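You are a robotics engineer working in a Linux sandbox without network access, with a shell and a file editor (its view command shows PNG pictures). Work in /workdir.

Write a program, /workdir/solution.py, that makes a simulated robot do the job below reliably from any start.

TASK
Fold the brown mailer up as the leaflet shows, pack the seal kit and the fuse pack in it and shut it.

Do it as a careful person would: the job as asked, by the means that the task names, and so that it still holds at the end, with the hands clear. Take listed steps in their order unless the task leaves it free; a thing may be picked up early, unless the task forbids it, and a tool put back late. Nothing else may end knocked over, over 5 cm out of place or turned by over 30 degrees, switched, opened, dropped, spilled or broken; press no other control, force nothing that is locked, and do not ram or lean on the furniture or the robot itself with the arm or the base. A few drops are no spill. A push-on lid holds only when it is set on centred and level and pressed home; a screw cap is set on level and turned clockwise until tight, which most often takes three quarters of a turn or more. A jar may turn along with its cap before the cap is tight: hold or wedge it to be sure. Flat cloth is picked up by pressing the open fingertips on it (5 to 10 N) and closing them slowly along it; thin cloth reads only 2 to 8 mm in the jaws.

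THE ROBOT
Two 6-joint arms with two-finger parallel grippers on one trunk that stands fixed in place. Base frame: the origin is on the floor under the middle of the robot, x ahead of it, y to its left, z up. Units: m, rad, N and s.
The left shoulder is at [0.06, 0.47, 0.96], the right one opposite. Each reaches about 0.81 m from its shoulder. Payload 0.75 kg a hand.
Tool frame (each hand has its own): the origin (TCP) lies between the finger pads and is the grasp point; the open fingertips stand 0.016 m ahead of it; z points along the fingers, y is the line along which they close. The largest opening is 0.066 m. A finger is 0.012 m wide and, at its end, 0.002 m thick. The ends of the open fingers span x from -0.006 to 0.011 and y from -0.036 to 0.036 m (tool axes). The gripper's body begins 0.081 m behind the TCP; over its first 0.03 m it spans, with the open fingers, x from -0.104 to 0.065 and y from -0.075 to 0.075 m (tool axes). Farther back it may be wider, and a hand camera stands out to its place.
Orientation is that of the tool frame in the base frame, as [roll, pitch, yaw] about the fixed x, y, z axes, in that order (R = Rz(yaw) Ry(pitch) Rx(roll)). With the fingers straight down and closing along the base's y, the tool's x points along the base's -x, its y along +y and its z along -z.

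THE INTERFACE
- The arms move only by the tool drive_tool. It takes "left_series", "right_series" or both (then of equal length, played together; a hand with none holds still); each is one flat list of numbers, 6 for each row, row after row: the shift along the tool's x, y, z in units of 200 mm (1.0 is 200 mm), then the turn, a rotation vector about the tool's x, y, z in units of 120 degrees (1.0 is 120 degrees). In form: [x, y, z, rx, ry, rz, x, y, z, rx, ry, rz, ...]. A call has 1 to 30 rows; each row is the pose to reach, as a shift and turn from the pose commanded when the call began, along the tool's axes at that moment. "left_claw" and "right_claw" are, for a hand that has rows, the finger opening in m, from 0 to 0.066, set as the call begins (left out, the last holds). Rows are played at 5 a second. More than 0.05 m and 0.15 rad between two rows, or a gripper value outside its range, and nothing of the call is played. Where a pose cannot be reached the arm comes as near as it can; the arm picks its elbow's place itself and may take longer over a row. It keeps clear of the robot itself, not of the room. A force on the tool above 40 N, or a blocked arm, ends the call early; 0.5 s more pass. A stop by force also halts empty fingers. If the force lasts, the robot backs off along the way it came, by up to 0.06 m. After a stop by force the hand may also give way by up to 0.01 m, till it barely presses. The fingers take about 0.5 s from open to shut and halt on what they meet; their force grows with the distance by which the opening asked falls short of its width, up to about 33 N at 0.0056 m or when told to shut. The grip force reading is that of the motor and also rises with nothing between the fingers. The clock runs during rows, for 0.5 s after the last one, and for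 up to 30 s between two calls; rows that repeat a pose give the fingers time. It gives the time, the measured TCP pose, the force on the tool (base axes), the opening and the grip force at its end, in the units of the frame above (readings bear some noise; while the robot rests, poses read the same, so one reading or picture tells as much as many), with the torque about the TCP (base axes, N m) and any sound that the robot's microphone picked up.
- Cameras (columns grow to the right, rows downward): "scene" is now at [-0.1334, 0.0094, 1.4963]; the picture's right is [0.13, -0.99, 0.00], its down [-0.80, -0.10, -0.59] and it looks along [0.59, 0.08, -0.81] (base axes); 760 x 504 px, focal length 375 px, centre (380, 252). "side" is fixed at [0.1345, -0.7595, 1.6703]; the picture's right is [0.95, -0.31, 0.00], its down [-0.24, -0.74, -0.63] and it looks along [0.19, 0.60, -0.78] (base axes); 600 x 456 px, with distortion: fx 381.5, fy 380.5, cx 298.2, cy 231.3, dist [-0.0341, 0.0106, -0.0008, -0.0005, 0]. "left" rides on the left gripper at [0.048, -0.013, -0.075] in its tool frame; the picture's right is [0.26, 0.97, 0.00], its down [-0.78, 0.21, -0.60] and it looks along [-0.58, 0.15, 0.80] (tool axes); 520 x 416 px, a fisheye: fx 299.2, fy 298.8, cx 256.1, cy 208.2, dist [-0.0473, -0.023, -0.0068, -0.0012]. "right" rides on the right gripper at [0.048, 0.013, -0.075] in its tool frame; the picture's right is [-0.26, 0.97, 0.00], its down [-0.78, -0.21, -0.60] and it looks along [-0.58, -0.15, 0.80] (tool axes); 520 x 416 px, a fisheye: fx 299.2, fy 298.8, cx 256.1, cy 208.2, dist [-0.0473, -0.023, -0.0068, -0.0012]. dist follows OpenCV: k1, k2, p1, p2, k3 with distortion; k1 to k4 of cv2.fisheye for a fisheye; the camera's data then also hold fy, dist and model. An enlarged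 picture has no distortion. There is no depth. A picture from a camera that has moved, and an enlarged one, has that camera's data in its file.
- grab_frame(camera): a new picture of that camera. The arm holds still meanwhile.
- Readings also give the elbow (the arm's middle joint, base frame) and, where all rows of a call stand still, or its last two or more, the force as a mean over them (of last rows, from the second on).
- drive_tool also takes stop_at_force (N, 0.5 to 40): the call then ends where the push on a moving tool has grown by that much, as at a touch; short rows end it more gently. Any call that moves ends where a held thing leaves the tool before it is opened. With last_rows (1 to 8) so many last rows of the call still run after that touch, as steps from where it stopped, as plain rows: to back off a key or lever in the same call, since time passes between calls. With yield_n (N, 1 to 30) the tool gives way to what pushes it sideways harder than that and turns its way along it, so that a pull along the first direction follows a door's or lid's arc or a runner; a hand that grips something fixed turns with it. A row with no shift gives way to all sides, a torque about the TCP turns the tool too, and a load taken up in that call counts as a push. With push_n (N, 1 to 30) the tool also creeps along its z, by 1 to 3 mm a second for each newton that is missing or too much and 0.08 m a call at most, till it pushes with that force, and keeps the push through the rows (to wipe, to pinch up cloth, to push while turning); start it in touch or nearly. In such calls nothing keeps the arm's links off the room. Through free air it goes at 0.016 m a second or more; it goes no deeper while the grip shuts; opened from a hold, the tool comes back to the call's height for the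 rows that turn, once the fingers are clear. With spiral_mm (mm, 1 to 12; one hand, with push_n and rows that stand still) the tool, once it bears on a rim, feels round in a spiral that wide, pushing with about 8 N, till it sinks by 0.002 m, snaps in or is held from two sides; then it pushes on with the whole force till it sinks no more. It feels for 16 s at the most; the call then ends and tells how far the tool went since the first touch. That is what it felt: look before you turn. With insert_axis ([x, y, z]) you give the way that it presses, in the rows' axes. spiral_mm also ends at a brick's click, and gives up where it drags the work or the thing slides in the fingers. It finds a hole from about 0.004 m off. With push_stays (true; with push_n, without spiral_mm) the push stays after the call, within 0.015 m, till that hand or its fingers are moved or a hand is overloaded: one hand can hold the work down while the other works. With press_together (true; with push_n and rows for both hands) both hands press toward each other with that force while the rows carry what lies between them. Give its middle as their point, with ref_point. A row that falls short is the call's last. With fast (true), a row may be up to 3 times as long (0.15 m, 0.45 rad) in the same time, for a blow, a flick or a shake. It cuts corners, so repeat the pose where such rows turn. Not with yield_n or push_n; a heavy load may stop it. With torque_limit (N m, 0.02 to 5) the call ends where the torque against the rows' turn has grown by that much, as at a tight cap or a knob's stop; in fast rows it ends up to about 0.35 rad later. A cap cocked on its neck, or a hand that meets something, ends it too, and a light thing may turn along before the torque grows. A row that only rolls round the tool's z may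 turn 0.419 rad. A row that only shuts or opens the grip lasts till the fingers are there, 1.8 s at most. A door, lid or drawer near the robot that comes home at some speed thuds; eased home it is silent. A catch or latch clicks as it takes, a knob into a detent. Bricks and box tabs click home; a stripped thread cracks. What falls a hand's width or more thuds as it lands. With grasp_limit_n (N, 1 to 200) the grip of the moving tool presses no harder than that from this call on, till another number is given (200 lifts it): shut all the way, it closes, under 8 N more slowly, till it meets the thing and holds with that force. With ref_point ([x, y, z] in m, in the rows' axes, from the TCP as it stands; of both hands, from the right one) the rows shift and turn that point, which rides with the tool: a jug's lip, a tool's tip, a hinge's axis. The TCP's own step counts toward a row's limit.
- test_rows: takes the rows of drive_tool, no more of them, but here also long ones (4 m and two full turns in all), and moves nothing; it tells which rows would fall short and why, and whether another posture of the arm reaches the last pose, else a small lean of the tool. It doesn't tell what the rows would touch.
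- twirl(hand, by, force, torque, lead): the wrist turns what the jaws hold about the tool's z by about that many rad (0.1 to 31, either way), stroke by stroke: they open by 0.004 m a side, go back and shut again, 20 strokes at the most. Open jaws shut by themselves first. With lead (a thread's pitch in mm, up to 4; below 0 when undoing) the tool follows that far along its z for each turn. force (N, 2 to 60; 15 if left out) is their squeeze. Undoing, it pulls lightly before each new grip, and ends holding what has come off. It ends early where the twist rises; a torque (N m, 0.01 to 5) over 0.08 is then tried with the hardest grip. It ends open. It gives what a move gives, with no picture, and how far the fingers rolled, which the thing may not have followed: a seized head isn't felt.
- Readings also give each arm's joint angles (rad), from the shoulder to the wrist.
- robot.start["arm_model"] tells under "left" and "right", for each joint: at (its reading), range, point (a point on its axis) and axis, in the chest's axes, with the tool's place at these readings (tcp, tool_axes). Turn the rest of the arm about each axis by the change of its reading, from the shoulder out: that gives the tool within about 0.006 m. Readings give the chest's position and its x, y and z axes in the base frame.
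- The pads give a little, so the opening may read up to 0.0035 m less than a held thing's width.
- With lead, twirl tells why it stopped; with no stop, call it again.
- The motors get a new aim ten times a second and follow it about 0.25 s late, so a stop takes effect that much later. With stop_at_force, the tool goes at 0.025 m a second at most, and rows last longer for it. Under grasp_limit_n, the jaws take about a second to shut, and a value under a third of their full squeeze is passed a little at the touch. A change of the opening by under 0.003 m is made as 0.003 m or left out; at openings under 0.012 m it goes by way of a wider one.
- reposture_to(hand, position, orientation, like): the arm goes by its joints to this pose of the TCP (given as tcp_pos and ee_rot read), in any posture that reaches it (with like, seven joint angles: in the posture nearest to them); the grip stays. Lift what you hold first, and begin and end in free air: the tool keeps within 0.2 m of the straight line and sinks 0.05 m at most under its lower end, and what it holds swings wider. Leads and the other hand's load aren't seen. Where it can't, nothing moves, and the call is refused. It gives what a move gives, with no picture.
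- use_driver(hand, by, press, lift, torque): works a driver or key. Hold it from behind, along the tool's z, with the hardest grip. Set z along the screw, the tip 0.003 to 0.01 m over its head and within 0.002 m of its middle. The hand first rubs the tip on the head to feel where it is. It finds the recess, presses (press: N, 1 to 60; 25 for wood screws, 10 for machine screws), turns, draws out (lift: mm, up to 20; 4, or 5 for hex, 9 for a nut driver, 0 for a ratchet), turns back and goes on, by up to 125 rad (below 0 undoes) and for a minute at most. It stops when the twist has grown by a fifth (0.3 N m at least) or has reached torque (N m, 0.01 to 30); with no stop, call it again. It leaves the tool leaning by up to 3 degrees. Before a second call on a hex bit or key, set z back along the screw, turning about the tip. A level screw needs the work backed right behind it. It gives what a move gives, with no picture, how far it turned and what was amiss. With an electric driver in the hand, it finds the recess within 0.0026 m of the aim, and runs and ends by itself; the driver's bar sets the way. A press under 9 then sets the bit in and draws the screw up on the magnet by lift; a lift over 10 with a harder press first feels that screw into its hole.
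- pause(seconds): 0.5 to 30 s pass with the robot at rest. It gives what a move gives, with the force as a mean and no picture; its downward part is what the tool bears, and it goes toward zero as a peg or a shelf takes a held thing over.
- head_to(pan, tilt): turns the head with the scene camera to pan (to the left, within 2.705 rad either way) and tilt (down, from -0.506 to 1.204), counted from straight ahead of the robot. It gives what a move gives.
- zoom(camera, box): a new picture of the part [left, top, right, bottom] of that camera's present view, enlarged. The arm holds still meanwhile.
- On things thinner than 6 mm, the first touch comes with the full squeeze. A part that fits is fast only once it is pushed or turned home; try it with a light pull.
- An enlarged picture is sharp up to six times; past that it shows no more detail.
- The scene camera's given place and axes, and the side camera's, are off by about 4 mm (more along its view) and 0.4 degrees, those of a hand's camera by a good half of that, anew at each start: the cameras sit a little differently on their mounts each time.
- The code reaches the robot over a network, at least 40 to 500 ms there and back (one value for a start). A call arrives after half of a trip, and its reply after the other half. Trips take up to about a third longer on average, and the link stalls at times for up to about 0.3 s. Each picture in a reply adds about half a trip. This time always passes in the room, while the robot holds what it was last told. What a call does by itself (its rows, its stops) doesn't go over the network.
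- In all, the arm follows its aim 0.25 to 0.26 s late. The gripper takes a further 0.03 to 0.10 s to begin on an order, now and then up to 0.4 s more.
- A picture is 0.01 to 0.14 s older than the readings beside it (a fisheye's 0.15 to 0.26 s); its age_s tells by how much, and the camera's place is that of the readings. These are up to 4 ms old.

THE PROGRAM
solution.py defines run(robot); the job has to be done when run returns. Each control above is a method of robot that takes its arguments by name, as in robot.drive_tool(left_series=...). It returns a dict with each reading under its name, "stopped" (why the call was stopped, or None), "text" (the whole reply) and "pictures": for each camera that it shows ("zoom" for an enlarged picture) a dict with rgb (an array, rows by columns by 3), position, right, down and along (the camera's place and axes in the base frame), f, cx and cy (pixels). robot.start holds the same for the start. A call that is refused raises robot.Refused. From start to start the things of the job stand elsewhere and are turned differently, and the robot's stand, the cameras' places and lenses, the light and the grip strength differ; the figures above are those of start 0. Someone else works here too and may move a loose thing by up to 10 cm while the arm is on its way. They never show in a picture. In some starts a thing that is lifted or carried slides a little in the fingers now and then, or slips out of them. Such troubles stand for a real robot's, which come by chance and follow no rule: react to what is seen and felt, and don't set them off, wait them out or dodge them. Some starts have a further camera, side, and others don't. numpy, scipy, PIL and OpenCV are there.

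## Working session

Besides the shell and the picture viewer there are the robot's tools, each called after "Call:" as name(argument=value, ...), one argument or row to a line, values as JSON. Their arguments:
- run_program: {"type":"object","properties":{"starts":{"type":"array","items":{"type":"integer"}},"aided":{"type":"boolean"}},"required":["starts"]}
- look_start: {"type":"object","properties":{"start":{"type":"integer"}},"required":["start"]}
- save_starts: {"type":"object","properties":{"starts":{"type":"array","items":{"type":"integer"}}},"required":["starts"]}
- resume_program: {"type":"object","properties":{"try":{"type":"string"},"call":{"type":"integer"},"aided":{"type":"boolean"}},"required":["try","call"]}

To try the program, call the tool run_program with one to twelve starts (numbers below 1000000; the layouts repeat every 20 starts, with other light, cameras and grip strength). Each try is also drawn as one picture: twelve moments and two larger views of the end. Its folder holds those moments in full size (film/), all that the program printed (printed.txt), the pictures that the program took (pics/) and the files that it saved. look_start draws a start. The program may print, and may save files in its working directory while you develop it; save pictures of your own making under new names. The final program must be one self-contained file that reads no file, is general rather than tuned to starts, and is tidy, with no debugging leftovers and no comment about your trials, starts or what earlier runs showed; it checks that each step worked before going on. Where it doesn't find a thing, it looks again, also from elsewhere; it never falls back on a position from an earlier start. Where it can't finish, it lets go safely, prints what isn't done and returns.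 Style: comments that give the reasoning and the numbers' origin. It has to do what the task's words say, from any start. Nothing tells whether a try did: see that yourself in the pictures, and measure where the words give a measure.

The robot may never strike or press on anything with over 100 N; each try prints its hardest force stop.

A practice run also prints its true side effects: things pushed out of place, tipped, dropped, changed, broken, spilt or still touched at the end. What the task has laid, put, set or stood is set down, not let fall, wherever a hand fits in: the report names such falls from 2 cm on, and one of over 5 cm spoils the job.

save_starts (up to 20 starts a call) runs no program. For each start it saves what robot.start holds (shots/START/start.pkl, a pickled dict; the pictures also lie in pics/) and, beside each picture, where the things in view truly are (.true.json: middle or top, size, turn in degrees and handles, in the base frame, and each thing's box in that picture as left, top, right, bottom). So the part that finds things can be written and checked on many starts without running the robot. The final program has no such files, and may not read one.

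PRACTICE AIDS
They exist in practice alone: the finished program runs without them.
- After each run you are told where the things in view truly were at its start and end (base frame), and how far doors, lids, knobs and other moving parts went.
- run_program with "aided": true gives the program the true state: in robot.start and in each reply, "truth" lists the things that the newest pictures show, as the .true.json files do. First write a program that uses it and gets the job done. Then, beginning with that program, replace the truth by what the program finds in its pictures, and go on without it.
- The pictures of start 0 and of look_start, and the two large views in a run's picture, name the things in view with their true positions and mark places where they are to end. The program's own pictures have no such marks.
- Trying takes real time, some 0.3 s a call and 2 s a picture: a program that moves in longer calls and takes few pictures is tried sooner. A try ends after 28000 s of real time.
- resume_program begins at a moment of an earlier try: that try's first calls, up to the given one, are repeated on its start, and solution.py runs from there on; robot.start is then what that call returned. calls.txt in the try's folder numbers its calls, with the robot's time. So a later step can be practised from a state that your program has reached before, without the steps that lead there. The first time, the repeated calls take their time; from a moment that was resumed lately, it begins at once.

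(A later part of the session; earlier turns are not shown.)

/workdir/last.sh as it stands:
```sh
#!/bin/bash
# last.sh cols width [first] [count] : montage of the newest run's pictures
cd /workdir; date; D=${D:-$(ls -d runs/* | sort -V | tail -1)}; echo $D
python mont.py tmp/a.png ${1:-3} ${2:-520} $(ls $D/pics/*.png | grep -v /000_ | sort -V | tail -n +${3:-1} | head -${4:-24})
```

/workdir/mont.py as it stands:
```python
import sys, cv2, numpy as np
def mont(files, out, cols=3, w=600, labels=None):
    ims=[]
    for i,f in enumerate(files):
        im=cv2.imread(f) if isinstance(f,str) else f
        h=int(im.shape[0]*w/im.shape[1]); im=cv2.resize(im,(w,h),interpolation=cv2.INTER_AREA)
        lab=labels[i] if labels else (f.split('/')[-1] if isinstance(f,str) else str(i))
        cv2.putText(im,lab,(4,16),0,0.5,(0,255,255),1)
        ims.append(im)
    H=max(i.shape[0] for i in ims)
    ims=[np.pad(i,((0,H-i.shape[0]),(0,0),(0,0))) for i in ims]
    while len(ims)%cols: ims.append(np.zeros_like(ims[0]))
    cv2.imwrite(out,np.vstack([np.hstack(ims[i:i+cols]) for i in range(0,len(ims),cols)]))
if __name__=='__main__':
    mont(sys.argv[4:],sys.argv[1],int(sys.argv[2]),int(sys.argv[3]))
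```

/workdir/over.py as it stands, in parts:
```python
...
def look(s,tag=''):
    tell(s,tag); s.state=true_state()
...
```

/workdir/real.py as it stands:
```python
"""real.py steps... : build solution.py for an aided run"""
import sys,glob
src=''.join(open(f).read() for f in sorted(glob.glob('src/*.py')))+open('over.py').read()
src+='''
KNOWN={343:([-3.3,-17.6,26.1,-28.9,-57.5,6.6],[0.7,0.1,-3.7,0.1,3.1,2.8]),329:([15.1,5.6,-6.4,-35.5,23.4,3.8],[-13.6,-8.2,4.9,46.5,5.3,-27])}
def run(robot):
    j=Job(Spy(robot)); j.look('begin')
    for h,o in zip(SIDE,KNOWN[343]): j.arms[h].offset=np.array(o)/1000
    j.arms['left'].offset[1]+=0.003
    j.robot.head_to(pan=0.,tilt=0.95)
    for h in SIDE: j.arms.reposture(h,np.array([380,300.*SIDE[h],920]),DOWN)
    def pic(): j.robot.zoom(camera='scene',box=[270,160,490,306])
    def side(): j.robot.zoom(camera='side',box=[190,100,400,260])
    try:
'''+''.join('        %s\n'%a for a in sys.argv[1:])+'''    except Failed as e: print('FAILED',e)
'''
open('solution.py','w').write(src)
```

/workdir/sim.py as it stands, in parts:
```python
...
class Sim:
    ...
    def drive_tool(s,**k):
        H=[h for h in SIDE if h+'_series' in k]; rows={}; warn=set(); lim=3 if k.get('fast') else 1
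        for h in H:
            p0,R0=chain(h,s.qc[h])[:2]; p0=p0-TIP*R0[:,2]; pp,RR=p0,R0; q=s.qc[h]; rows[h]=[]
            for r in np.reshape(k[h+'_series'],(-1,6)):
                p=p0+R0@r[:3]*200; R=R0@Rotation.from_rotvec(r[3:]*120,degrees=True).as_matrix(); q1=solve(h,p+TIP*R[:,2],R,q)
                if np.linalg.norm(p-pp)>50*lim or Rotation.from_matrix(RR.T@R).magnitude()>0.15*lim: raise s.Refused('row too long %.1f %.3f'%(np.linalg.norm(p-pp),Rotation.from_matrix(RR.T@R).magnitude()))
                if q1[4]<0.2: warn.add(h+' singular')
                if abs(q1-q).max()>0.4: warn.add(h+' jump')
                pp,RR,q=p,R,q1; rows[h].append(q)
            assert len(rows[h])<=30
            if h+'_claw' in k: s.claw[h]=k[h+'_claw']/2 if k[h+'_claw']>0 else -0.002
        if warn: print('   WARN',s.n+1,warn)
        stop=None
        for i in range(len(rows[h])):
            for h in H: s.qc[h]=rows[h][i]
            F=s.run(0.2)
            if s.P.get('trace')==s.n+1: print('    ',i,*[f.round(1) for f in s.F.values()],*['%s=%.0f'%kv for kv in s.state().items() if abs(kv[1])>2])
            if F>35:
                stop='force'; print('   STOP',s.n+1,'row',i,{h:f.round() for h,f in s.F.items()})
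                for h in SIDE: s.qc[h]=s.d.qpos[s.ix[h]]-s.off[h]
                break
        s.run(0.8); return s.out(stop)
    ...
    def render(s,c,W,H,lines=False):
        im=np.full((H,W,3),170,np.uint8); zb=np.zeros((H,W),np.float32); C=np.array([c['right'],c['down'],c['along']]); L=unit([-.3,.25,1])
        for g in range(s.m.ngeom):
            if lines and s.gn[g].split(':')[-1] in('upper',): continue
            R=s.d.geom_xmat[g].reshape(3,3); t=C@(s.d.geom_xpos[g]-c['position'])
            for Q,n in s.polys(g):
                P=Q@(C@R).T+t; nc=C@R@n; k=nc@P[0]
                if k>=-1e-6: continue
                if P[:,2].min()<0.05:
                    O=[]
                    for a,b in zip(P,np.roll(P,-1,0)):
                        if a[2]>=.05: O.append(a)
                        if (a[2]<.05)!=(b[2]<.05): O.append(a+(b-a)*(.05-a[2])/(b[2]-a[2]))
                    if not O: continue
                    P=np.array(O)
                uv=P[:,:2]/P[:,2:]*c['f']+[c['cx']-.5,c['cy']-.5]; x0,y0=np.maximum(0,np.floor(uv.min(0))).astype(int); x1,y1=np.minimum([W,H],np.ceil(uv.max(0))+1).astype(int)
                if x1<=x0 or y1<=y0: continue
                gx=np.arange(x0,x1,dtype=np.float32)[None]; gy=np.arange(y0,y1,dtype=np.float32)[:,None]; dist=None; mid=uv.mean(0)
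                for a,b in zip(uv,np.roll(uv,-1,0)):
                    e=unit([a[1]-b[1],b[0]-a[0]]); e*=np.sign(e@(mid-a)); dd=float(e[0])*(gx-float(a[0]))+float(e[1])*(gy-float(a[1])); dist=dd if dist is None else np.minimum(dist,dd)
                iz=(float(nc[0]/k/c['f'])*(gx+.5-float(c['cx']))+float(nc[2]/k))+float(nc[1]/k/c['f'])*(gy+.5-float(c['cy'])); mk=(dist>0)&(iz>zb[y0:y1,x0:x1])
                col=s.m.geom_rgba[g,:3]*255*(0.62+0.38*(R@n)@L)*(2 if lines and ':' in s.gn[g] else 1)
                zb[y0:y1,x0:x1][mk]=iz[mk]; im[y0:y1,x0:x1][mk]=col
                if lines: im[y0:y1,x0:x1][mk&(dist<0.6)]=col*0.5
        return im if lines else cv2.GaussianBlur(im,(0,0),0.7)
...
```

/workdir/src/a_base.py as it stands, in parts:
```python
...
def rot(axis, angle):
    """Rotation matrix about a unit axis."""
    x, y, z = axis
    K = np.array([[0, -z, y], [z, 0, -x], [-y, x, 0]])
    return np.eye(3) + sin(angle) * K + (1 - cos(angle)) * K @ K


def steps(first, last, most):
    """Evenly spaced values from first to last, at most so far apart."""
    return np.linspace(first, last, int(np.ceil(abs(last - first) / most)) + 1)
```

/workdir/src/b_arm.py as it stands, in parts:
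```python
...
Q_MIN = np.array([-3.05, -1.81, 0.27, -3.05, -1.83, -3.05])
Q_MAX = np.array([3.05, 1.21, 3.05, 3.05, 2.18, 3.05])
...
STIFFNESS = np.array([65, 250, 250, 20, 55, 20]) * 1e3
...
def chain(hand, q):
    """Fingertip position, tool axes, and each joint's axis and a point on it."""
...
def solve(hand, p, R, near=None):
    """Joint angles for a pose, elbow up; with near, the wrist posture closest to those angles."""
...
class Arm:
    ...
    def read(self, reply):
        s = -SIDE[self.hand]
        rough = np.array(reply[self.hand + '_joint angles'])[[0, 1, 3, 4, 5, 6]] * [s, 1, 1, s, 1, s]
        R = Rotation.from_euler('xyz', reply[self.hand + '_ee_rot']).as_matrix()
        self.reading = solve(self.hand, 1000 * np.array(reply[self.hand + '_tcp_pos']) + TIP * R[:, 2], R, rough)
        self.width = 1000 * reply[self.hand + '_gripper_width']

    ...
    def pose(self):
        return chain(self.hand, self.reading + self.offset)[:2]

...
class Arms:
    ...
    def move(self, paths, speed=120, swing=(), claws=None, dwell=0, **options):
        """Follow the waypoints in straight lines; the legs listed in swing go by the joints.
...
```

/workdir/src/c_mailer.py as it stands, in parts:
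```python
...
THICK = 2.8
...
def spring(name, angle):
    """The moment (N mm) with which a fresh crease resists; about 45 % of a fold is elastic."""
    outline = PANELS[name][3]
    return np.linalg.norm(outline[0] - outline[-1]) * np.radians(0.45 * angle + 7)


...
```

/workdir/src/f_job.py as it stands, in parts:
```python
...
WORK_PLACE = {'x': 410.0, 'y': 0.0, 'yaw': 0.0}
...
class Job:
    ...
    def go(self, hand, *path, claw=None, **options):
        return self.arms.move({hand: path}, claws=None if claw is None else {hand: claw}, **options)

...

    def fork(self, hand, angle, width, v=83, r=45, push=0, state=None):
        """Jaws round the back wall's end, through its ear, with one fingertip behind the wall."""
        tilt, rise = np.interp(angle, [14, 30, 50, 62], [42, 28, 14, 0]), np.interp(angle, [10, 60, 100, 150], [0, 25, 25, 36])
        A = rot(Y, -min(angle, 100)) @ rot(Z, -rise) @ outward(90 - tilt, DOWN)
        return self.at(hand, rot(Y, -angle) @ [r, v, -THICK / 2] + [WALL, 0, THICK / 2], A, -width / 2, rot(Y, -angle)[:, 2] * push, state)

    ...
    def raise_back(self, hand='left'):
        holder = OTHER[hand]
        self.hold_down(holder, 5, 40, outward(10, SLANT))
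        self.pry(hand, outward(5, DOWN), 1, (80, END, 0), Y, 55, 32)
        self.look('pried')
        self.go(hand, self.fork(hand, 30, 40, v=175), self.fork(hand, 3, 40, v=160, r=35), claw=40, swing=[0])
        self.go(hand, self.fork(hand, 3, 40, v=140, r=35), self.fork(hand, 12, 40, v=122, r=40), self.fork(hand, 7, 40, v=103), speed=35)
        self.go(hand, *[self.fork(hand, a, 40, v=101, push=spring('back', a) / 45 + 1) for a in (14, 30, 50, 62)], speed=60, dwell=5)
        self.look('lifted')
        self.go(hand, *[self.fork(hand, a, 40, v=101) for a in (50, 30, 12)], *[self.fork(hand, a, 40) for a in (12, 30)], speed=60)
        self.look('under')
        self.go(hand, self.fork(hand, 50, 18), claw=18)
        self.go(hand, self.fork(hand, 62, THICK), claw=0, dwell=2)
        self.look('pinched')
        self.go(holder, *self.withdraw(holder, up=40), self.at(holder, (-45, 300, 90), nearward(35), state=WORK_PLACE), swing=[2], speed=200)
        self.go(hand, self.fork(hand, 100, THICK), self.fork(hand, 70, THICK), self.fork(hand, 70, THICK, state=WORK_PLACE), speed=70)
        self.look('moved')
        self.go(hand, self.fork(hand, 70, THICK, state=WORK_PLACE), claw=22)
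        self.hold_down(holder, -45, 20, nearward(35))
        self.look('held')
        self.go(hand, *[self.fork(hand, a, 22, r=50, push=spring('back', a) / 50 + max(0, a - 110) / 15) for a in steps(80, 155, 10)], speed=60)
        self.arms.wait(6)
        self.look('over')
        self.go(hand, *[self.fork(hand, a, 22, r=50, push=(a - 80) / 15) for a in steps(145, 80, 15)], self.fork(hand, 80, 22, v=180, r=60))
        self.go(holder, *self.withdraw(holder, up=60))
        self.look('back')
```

View /workdir/tmp/a.png

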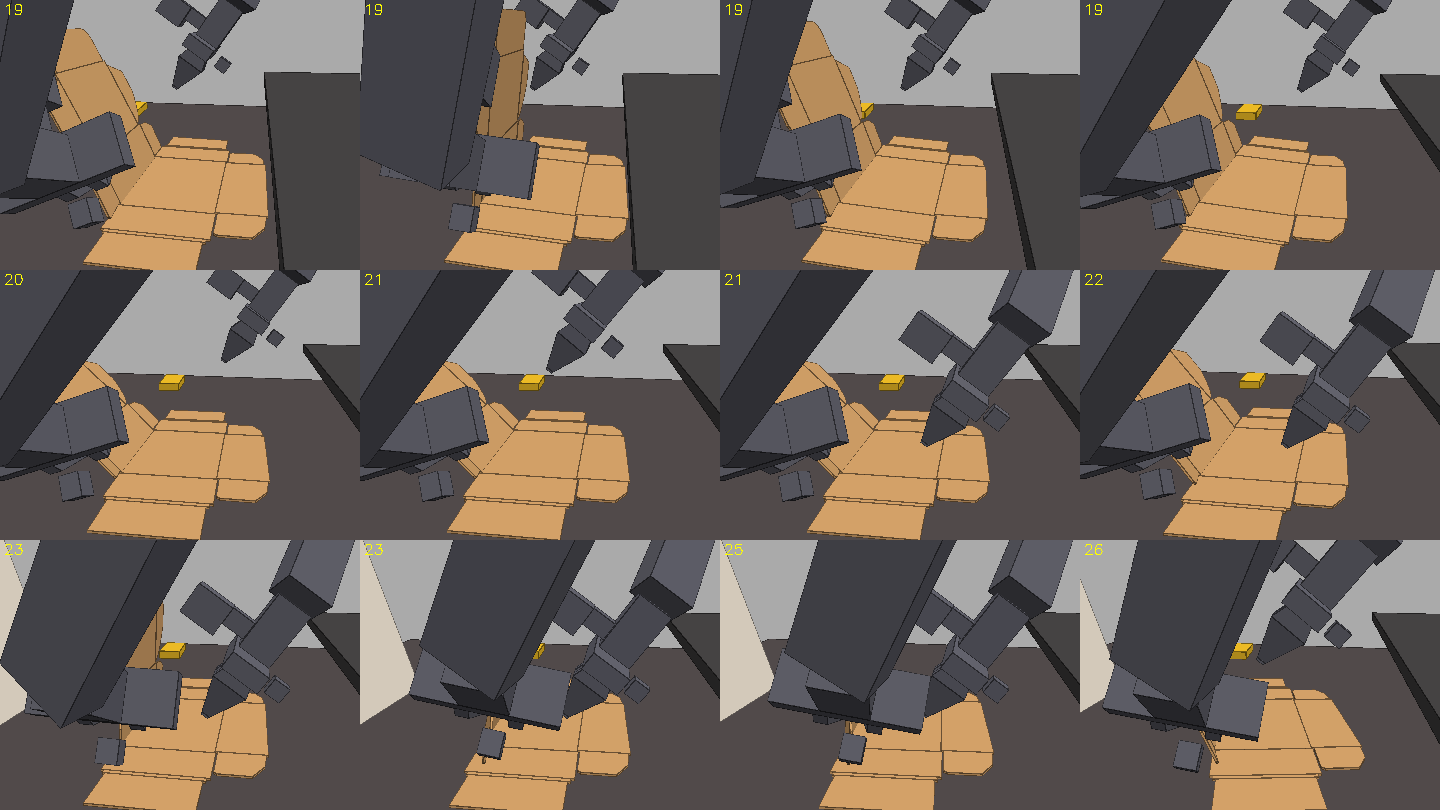

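```bash
cd /workdir; python - <<'E'
s=open('src/f_job.py').read()
s=s.replace("""        tilt, rise = np.interp(angle, [14, 30, 50, 62], [42, 28, 14, 0]), np.interp(angle, [10, 60, 100, 150], [0, 25, 25, 36])
        A = rot(Y, -min(angle, 100))""","""        tilt = np.interp(angle, [14, 30, 50, 62, 72, 92, 120, 155], [42, 28, 14, 0, 0, -20, -20, -8]) if width > THICK else 0
        rise = np.interp(angle, [10, 60, 100, 150], [0, 25, 25, 36])
        A = rot(Y, -min(angle, 115))""")
s=s.replace("state=WORK_PLACE), claw=22)","state=WORK_PLACE), claw=12)")
s=s.replace("""        self.go(hand, *[self.fork(hand, a, 22, r=50, push=spring('back', a) / 50 + max(0, a - 110) / 15) for a in steps(80, 155, 10)], speed=60)
""","""        self.go(hand, *[self.fork(hand, a, 12, r=50, push=spring('back', a) / 50) for a in steps(72, 122, 10)], speed=60)
        self.look('past')
        self.go(hand, *[self.fork(hand, a, 22, r=50, push=spring('back', a) / 50 + (a - 110) / 15) for a in steps(125, 155, 10)], speed=40, claw=22)
""")
open('src/f_job.py','w').write(s)
E
python loc.py 6 slide raise_back trace=20 -v 20,20,500,19,40
```

```text
0 14s begin 298 -0 0.0 |   w 66 66 e 0 0
7 27s pried 298 -0 -0.3 | lbe=13  w 66 0 e 1 2
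10 39s lifted 298 -0 0.0 | back=55 lid=-3 lbe=41  w 40 0 e 3 2
11 44s under 298 -0 0.0 | back=33 lbe=22  w 40 0 e 3 1
13 47s pinched 298 -0 0.3 | back=61 lbe=7  w 3 0 e 2 2
15 56s moved 413 -3 0.0 | front=5 back=65 tilt 5 w 3 0 e 1 0
18 62s held 402 -6 0.3 | front=0 back=56 lbe=15  w 12 0 e 5 2
   touch 19 lid/R:d405=0.3N R:d405/tuck=3mm
19 65s past 402 -5 0.3 | back=115 lid=-8 lbe=2  w 13 0 e 7 2
     0 [4.6 0.3 6.9] [ 5.3  2.3 11.6] x=401 y=-5 back=116 lid=-10 left back ear=2
     1 [ 6.6 -1.5  2.8] [-0.5 -0.7 17.6] x=401 y=-5 back=120 lid=-16
     2 [ 6.7 -1.4  3.7] [-0.6 -0.9 18.4] x=401 y=-5 back=126 lid=-26
     3 [ 6.6 -1.1  5.5] [-0.7 -1.  18.8] x=401 y=-5 back=131 lid=-32
     4 [ 6.6 -0.9  7.3] [-0.8 -1.1 19.7] x=401 y=-5 back=132 lid=-35
     5 [ 5.5  0.4 10.5] [-0.9 -1.2 19.8] x=401 y=-5 back=134 lid=-37 right back ear=-3
     6 [ 3.5  2.8 15.5] [-1.  -1.4 20. ] x=401 y=-5 back=137 lid=-41 left back ear=-3 right back ear=-6
   touch 20 lid/R:d405=0.6N R:d405/tuck=0.7N L:d405/L wing=4mm L:rail/L wing=3.5N
   touch 21 lid/R:d405=1mm R:d405/tuck=0.7N L:rail/L wing=3N
21 74s over 401 -5 0.6 | back=137 lid=-42 lbe=-5 lw=2 rbe=-9  w 23 0 e 16 2
   touch 22 lid/R:d405=2.5N R:d405/tuck=0.7N L:rail/L wing=0mm L:d405/L wing=5mm
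23 80s back 401 -5 0.9 | back=75 lid=-23 lbe=13 lw=-0 rbe=-1  w 22 0 e 0 1
real 7s
```

View /workdir/tmp/a.png

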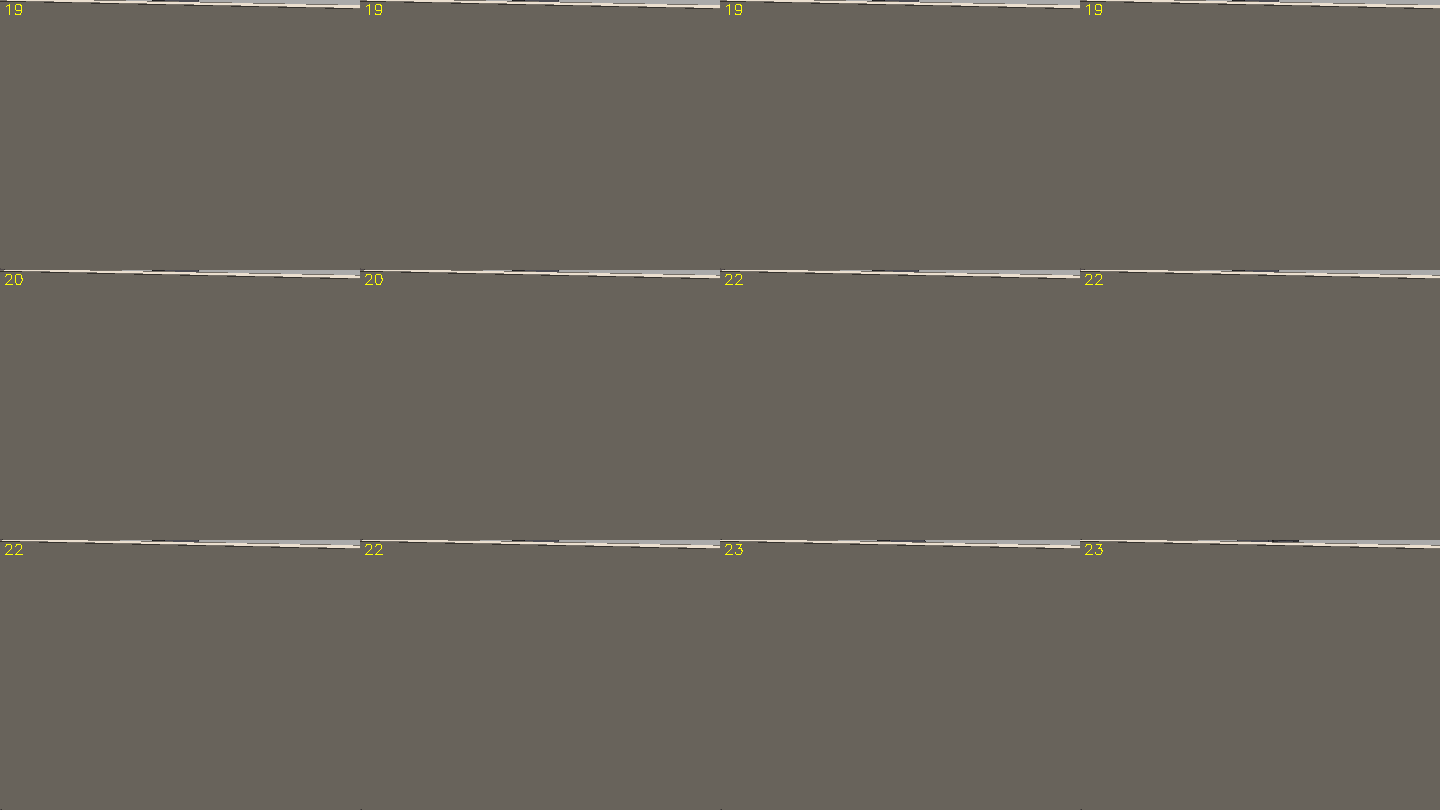

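```bash
cd /workdir; sed -i "s/in('upper',): continue/in('upper','leaflet','fore'): continue/" sim.py; python - <<'E'
s=open('src/f_job.py').read()
s=s.replace("[0, 25, 25, 36]","[0, 25, 25, 28]").replace("width, v=83,","width, v=84,")
s=s.replace("rot(Y, -angle)[:, 2] * push, state)","rot(Y, -angle)[:, 2] * push - X * np.interp(angle, [110, 125], [0, 3]), state)")
s=s.replace(" / 50 + (a - 110) / 15)"," / 50)")
open('src/f_job.py','w').write(s)
E
python loc.py 6 slide raise_back trace=20 -v 30,20,450,19,40,8 | tail -n +8
```

```text
   touch 19 lid/R:d405=0.6N R:d405/tuck=2mm
19 65s past 401 -5 0.9 | back=119 lid=-15 lbe=-2  w 13 0 e 5 2
Traceback (most recent call last):
  File "/workdir/loc.py", line 16, in <module>
    f,*args=a.split(':'); getattr(j,f)(*args)
                          ~~~~~~~~~~~~^^^^^^^
  File "<string>", line 408, in raise_back
  File "<string>", line 312, in go
  File "<string>", line 193, in move
  File "<string>", line 185, in plan
Failed: a pose is out of the left arm's reach(3, array([-0.55,  0.77,  1.92, -1.94,  0.85,  3.08]))

real 6s
```

View /workdir/tmp/a.png

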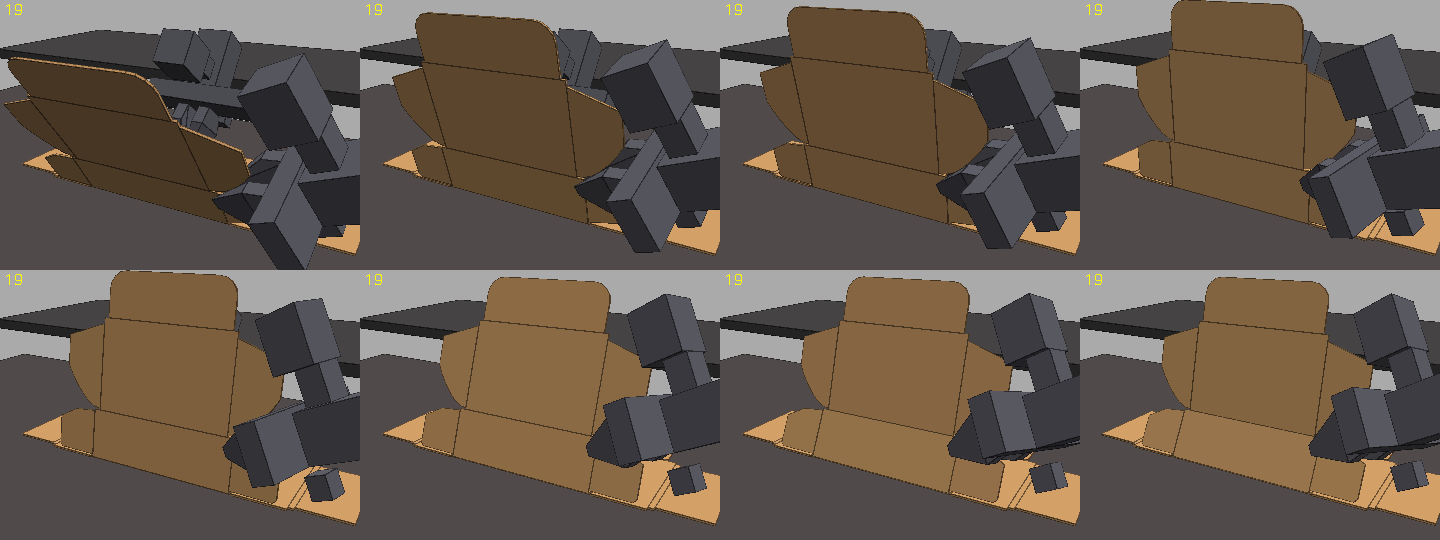

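```bash
cd /workdir; python - <<'E'
s=open('src/f_job.py').read()
s=s.replace("[14, 30, 50, 62, 72, 92, 120, 155], [42, 28, 14, 0, 0, -20, -20, -8]","[14, 30, 50, 62, 72, 92, 105, 125], [42, 28, 14, 0, 0, -20, -20, -14]").replace("min(angle, 115)","min(angle, 104)")
s=s.replace("self.fork(hand, a, 22, r=50, push=spring","self.fork(hand, a, 30, r=50, push=spring").replace("speed=40, claw=22","speed=40, claw=30").replace("self.fork(hand, a, 22, r=50","self.fork(hand, a, 30, r=50").replace("self.fork(hand, 80, 22,","self.fork(hand, 80, 30,")
open('src/f_job.py','w').write(s)
s=open('sim.py').read()
s=s.replace("""                if q1[4]<0.2: warn""","""                if min((q1-Q_MIN).min(),(Q_MAX-q1).min())<0.12: warn.add(h+' limit q%d'%(1+np.argmin(np.minimum(q1-Q_MIN,Q_MAX-q1))))
                if q1[4]<0.2: warn""")
open('sim.py','w').write(s)
E
python loc.py 6 slide raise_back trace=20 -v 50,15,450,20,40,8 | tail -n +8
```

```text
18 62s held 401 -6 0.6 | front=0 back=56 lbe=15  w 12 0 e 5 2
   touch 19 lid/R:d405=0.4N R:d405/tuck=3mm
19 65s past 401 -5 0.9 | back=119 lid=-15 lbe=-1 lw=-3  w 13 0 e 5 2
     0 [ 7.4 -0.7  0.5] [-2.2 -2.9 22.6] x=400 y=-5 back=117 lid=-11 left back ear=2
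     1 [ 8.3 -0.5  1.6] [-5.1 -5.8 29.5] x=399 y=-5 back=120 lid=-16
     2 [ 7.8 -1.2  1.7] [-2.  -2.1 22.1] x=399 y=-5 back=125 lid=-23
     3 [ 7.9 -1.2  2.5] [-1.9 -1.8 21.7] x=399 y=-5 back=128 lid=-29
     4 [ 7.1 -0.1  5.7] [-1.8 -1.8 21.5] x=399 y=-5 back=131 lid=-33
     5 [6.7 0.7 8.1] [-1.8 -1.8 21.4] x=399 y=-5 back=133 lid=-35 right back ear=-2
     6 [6.1 1.4 9.7] [-1.8 -1.8 21.4] x=399 y=-5 back=134 lid=-37 right back ear=-3
     7 [ 5.4  2.2 11.3] [-1.8 -1.8 21.4] x=399 y=-5 back=134 lid=-38 right back ear=-5
   touch 20 lid/R:d405=1.9N R:d405/tuck=0mm
   touch 21 lid/R:d405=0.6N R:d405/tuck=0mm
21 74s over 399 -5 2.0 | back=135 lid=-39 lbe=-3 lw=0 rbe=-6  w 31 0 e 16 2
   touch 22 lid/R:d405=1.6N R:d405/tuck=0.6N
23 80s back 398 -4 2.3 | back=74 lid=-22 lbe=15 rbe=-0  w 30 0 e 0 3
real 7s
```

View /workdir/tmp/a.png

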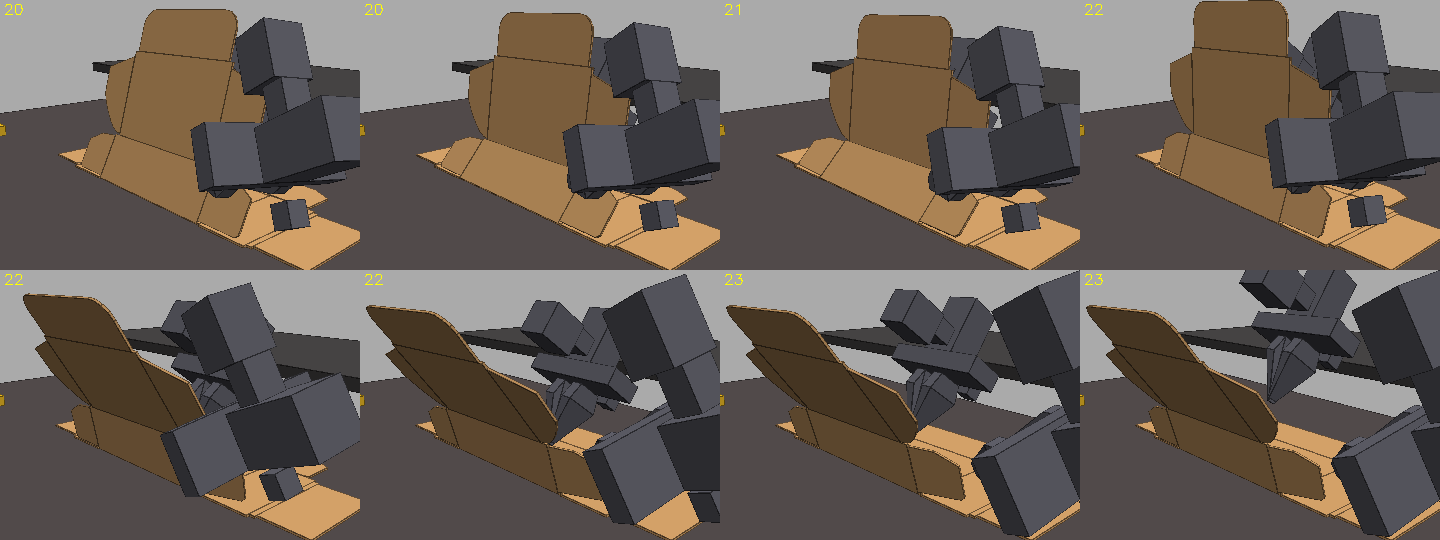

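```bash
cd /workdir; python - <<'E'
s=open('src/b_arm.py').read()
s=s.rstrip('\n')+'''

    def insist(self, hand, most):
        """Push harder, with at most so many N, till the fingertips are where they were sent."""
        arm = self.arm[hand]
        for _ in range(3):
            p, R, axes, points = chain(hand, arm.goal + arm.offset)
            miss, lever = p - arm.pose()[0], np.cross(axes, p - points)
            if np.linalg.norm(miss) < 2:
                break
            force = arm.force + np.linalg.solve(lever.T / STIFFNESS @ lever, miss)
            self.move({hand: [(p, R, force * min(1, most / np.linalg.norm(force)))]}, dwell=1)


'''
open('src/b_arm.py','w').write(s)
s=open('src/f_job.py').read()
s=s.replace("self.fork(hand, a, 12, r=50, push=spring('back', a) / 50)","self.fork(hand, a, 12, r=53, push=spring('back', a) / 50)")
s=s.replace("self.fork(hand, a, 30, r=50, push=spring('back', a) / 50) for a in steps(125, 155, 10)], speed=40, claw=30)\n","self.fork(hand, a, 30, r=57, push=spring('back', a) / 45) for a in steps(125, 155, 10)], speed=40, claw=30)\n        self.look('pushed')\n        self.arms.insist(hand, 14)\n")
s=s.replace("[110, 125], [0, 3]","[110, 125, 150], [0, 3, 4]")
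open('src/f_job.py','w').write(s)
E
python loc.py 6 slide raise_back trace=20 -v 250,12,400,20,23,4 | tail -n +8
```

```text
18 62s held 401 -6 0.6 | front=0 back=56 lbe=15  w 12 0 e 5 2
   touch 19 lid/R:d405=0.4N R:d405/tuck=3mm
19 65s past 401 -5 0.9 | back=120 lid=-17 lbe=0 lw=-3  w 13 0 e 6 2
     0 [ 7.4 -1.  -0.2] [-2.4 -4.  25. ] x=400 y=-5 back=119 lid=-14
     1 [ 7.6 -0.8  0.5] [-3.4 -3.9 25.7] x=399 y=-5 back=124 lid=-22
     2 [ 7.8 -0.5  1.5] [-2.2 -2.4 22.2] x=399 y=-5 back=129 lid=-30
     3 [ 8.4 -0.6  2.6] [-2.  -2.1 21.9] x=399 y=-5 back=131 lid=-33
     4 [7.9 0.7 6. ] [-2.  -2.  21.1] x=399 y=-5 back=133 lid=-37 right back ear=-3
     5 [7.7 1.2 7.9] [-1.9 -1.9 21.4] x=399 y=-5 back=135 lid=-39 right back ear=-5
     6 [5.8 1.5 2.7] [-4.3 -2.8 26.5] x=365 y=-25 yaw=22 back=85 lid=-39 left back ear=-9 left wing=7 right back ear=-19
     7 [3.5 0.9 2. ] [-2.8 -1.7 23.7] x=365 y=-25 yaw=22 back=86 lid=-43 left back ear=-8 left wing=9 right back ear=-19
   touch 20 lid/R:d405=1.2N R:d405/tuck=0mm L:rail/L wing=4mm table/L:fish=3mm
20 68s pushed 365 -25 22.4 | back=84 lid=-42 lbe=-7 lw=9 rbe=-19  w 30 0 e 18 8
   touch 21 table/L:fish=2mm L:rail/L wing=0mm
   touch 22 table/L:fish=3mm L:rail/L wing=0.2N
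   touch 23 table/L:fish=5mm L:rail/L wing=0.2N
   touch 24 table/L:fish=5mm L:rail/L wing=-0mm
24 78s over 365 -25 22.7 | back=76 lbe=-13  w 30 0 e 4 8
Traceback (most recent call last):
  File "/workdir/loc.py", line 16, in <module>
    f,*args=a.split(':'); getattr(j,f)(*args)
                          ~~~~~~~~~~~~^^^^^^^
  File "<string>", line 424, in raise_back
  File "<string>", line 323, in go
  File "<string>", line 193, in move
  File "<string>", line 185, in plan
Failed: a pose is out of the left arm's reach(0, array([-0.79,  0.66,  2.16, -2.47,  0.78,  3.06]))

real 7s
```

View /workdir/tmp/a.png

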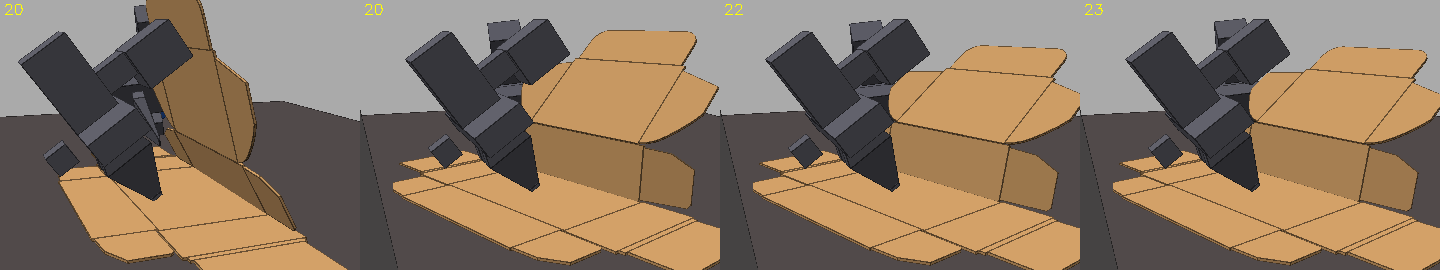

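```bash
cd /workdir; sed -i 's/self.hold_down(holder, -45, 20, nearward(35))/self.hold_down(holder, -48, -25, nearward(35))/' src/f_job.py; python loc.py 6 slide raise_back | tail -n +8
python - <<'E'
s=open('real.py').read()
s=s.replace("    try:\n","""    def shoot(*tags):
        def look2(tag=''):
            look(j,tag)
            if tag in tags: pic()
        j.look=look2
    try:
""")
s=s.replace("[270,160,490,306]","[265,145,495,297]")
open('real.py','w').write(s)
E
python real.py "shoot('under','pinched','moved','past','over','back')" "j.slide(); j.raise_back()"
```

```text
18 63s held 401 -6 0.9 | front=0 back=55 lbe=14  w 12 0 e 6 2
   touch 19 lid/R:d405=0.4N R:d405/tuck=3mm
19 66s past 401 -6 0.9 | back=121 lid=-17 lbe=0 lw=-3  w 13 0 e 6 2
   touch 20 lid/R:d405=0.7N R:d405/tuck=0.7N
20 68s pushed 400 -5 1.2 | back=139 lid=-44 lbe=-8 lw=-0 rbe=-12  w 31 0 e 18 2
   touch 21 lid/R:d405=3mm R:d405/tuck=0.7N
   touch 22 lid/R:d405=5mm R:d405/tuck=0.7N
   touch 23 lid/R:d405=6mm R:d405/tuck=0.7N
   touch 24 lid/R:d405=6mm R:d405/tuck=0.7N
24 79s over 400 -5 1.2 | back=144 lid=-50 tuck=-2 lbe=-22 rbe=-48  w 31 0 e 13 2
   touch 25 lid/R:d405=1.6N R:d405/tuck=0.5N
_back
  File "<string>", line 323, in go
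  File "<string>", line 205, in move
  File "<string>", line 440, in <lambda>
  File "/workdir/sim.py", line 108, in drive_tool
    if np.linalg.norm(p-pp)>50*lim or Rotation.from_matrix(RR.T@R).magnitude()>0.15*lim: raise s.Refused('row too long %.1f %.3f'%(np.linalg.norm(p-pp),Rotation.from_matrix(RR.T@R).magnitude()))
                                                                                         ^^^^^^^^^^^^^^^^^^^^^^^^^^^^^^^^^^^^^^^^^^^^^^^^^^^^^^^^^^^^^^^^^^^^^^^^^^^^^^^^^^^^^^^^^^^^^^^^^^^^^^^^^
sim.Sim.Refused: row too long 55.2 0.103

real 7s
```

Call:
run_program(
  starts=[6],
  aided=true,
)

```text
start 6: the program crashed; ended at 83 s after 38 calls; force stops 0; side effects: spares mailer is still touched; picture: runs/022_start6/film.png
truly, at the start (base frame, m): brown mailer middle [0.343, -0.005, 0.741], turned -83.0 degrees; seal kit middle [0.539, 0.279, 0.749], turned 55.0 degrees; brown mailer inside top [0.347, -0.004, 0.743], turned -83.0 degrees; fuse pack middle [0.5, -0.23, 0.749], turned -88.0 degrees; brown mailer left outer wall middle [0.327, 0.124, 0.741], turned to -0.0 degrees (shut 90.0, open 0.0); brown mailer left wall top middle [0.323, 0.159, 0.741], turned to 0.0 degrees (shut 90.0, open 0.0); brown mailer left inner wall middle [0.318, 0.193, 0.741], turned to 0.0 degrees (shut 90.0, open 0.0); brown mailer left back ear middle [0.416, 0.126, 0.741], turned to 0.0 degrees (shut 90.0, open 0.0); brown mailer left front ear middle [0.239, 0.104, 0.741], turned to -0.0 degrees (shut 90.0, open 0.0); brown mailer back wall middle [0.433, 0.006, 0.741], turned to -0.0 degrees (shut 90.0, open 0.0); brown mailer front wall middle [0.253, -0.016, 0.741], turned to 0.0 degrees (shut 90.0, open 0.0); brown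 mailer left lid wing middle [0.508, 0.127, 0.741], turned to 0.0 degrees (shut 90.0, open 0.0); brown mailer lid middle [0.521, 0.017, 0.741], turned to -0.0 degrees (shut 90.0, open 0.0); brown mailer right outer wall middle [0.359, -0.134, 0.741], turned to -0.0 degrees (shut 90.0, open 0.0); brown mailer right back ear middle [0.446, -0.114, 0.741], turned to 0.0 degrees (shut 90.0, open 0.0); brown mailer right front ear middle [0.269, -0.136, 0.741], turned to -0.0 degrees (shut 90.0, open 0.0)
truly, at the end (base frame, m): brown mailer middle [0.382, -0.024, 0.741], turned -89.0 degrees; seal kit middle [0.539, 0.279, 0.749], turned 55.0 degrees; brown mailer inside top [0.386, -0.024, 0.743], turned -89.0 degrees; fuse pack middle [0.5, -0.23, 0.749], turned -88.0 degrees; brown mailer front wall middle [0.292, -0.026, 0.742], turned to 1.2 degrees (shut 90.0, open 0.0); brown mailer left back ear middle [0.444, 0.099, 0.771], turned to 2.9 degrees (shut 90.0, open 0.0); brown mailer left front ear middle [0.29, 0.095, 0.743], turned to 1.2 degrees (shut 90.0, open 0.0); brown mailer left inner wall middle [0.378, 0.175, 0.742], turned to 0.2 degrees (shut 90.0, open 0.0); brown mailer left outer wall middle [0.379, 0.106, 0.742], turned to 0.0 degrees (shut 90.0, open 0.0); brown mailer left wall top middle [0.378, 0.141, 0.742], turned to 0.9 degrees (shut 90.0, open 0.0); brown mailer left lid wing middle [0.485, 0.089, 0.851], turned to 0.2 degrees (shut 90.0, open 0.0); brown mailer back wall middle [0.448, -0.022, 0.772], turned to 77.2 degrees (shut 90.0, open 0.0); brown mailer right front ear middle [0.295, -0.147, 0.743], turned to 1.3 degrees (shut 90.0, open 0.0); brown mailer right outer wall middle [0.385, -0.154, 0.742], turned to 0.0 degrees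 (shut 90.0, open 0.0); brown mailer lid middle [0.487, -0.021, 0.851], turned to -21.1 degrees (shut 90.0, open 0.0); brown mailer right back ear middle [0.451, -0.143, 0.771], turned to -1.0 degrees (shut 90.0, open 0.0)
truly, parts that move: brown mailer left outer wall turns from 90 (shut) to 0 (open) degrees: -0 at the start, -0.9 to 0.7 on the way, 0 at the end; brown mailer left wall top turns from 90 (shut) to 0 (open) degrees: 0 at the start, 0 to 0.9 on the way, 0.9 at the end; brown mailer left inner wall turns from 90 (shut) to 0 (open) degrees: 0 at the start, 0 to 0.2 on the way, 0.2 at the end; brown mailer left back ear turns from 90 (shut) to 0 (open) degrees: 0 at the start, -13.6 to 89.1 on the way, 2.9 at the end; brown mailer left front ear turns from 90 (shut) to 0 (open) degrees: -0 at the start, -0 to 1.4 on the way, 1.2 at the end; brown mailer back wall turns from 90 (shut) to 0 (open) degrees: -0 at the start, -0 to 140 on the way, 77.2 at the end; brown mailer front wall turns from 90 (shut) to 0 (open) degrees: 0 at the start, 0 to 3.5 on the way, 1.2 at the end; brown mailer left lid wing turns from 90 (shut) to 0 (open) degrees: 0 at the start, 0 to 0.2 on the way, 0.2 at the end
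0 0s begin 343 -5 7.0 |   w 66 66 e 0 0
7 15s slid 297 0 -0.3 |   w 66 66 e 2 1
14 28s pried 297 0 -0.3 | lbe=24  w 66 0 e 1 4
17 40s lifted 297 0 -0.3 | lbe=89  w 40 0 e 11 4
18 44s under 297 0 -0.5 | back=10 lbe=76  w 41 0 e 19 4
STOP 20 stopped in row 5 (left hand): the held thing left the tool; the commanded pose is now the 
21 48s pinched 305 -5 -5.6 | back=62 lbe=6 rfe=2 ro=2 tilt 2 w 2 0 e 22 5
24 57s moved 404 -22 -3.2 | back=67 lbe=2 tilt 4 w 2 0 e 12 20
28 63s held 391 -25 -0.9 | front=4 back=44 lbe=16 tilt 4 w 12 0 e 11 8
29 66s past 388 -27 -2.3 | front=1 back=114 lid=-5 lbe=6 tilt 1 w 13 0 e 12 10
31 69s pushed 382 -24 0.6 | back=137 lid=-38 lbe=-3 ro=-0  w 31 0 e 15 14
35 79s over 382 -24 0.6 | back=140 lid=-42 lbe=-14  w 31 0 e 12 14
Traceback (most recent call last):
  File "solution.py", line 470, in run
    j.slide(); j.raise_back()
               ~~~~~~~~~~~~^^
  File "solution.py", line 425, in raise_back
    self.go(holder, *self.withdraw(holder, up=60))
    ~~~~~~~^^^^^^^^^^^^^^^^^^^^^^^^^^^^^^^^^^^^^^^
  File "solution.py", line 323, in go
    return self.arms.move({hand: path}, claws=None if claw is None else {hand: claw}, **options)
           ~~~~~~~~~~~~~~^^^^^^^^^^^^^^^^^^^^^^^^^^^^^^^^^^^^^^^^^^^^^^^^^^^^^^^^^^^^^^^^^^^^^^^
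  File "solution.py", line 205, in move
    if self.note(self.robot.drive_tool(**call))['stopped']:
                 ~~~~~~~~~~~~~~~~~~~~~^^^^^^^^
  File "solution.py", line 440, in <lambda>
    def __getattr__(s,n): return lambda **k:remember(getattr(s.r,n)(**k))
                                                     ~~~~~~~~~~~~~~^^^^^
Refused: row 1 steps farther than a row can; nothing moved
```

```bash
cd /workdir; ./last.sh 3 560
```

```text
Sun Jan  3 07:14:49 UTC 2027
runs/022_start6
```

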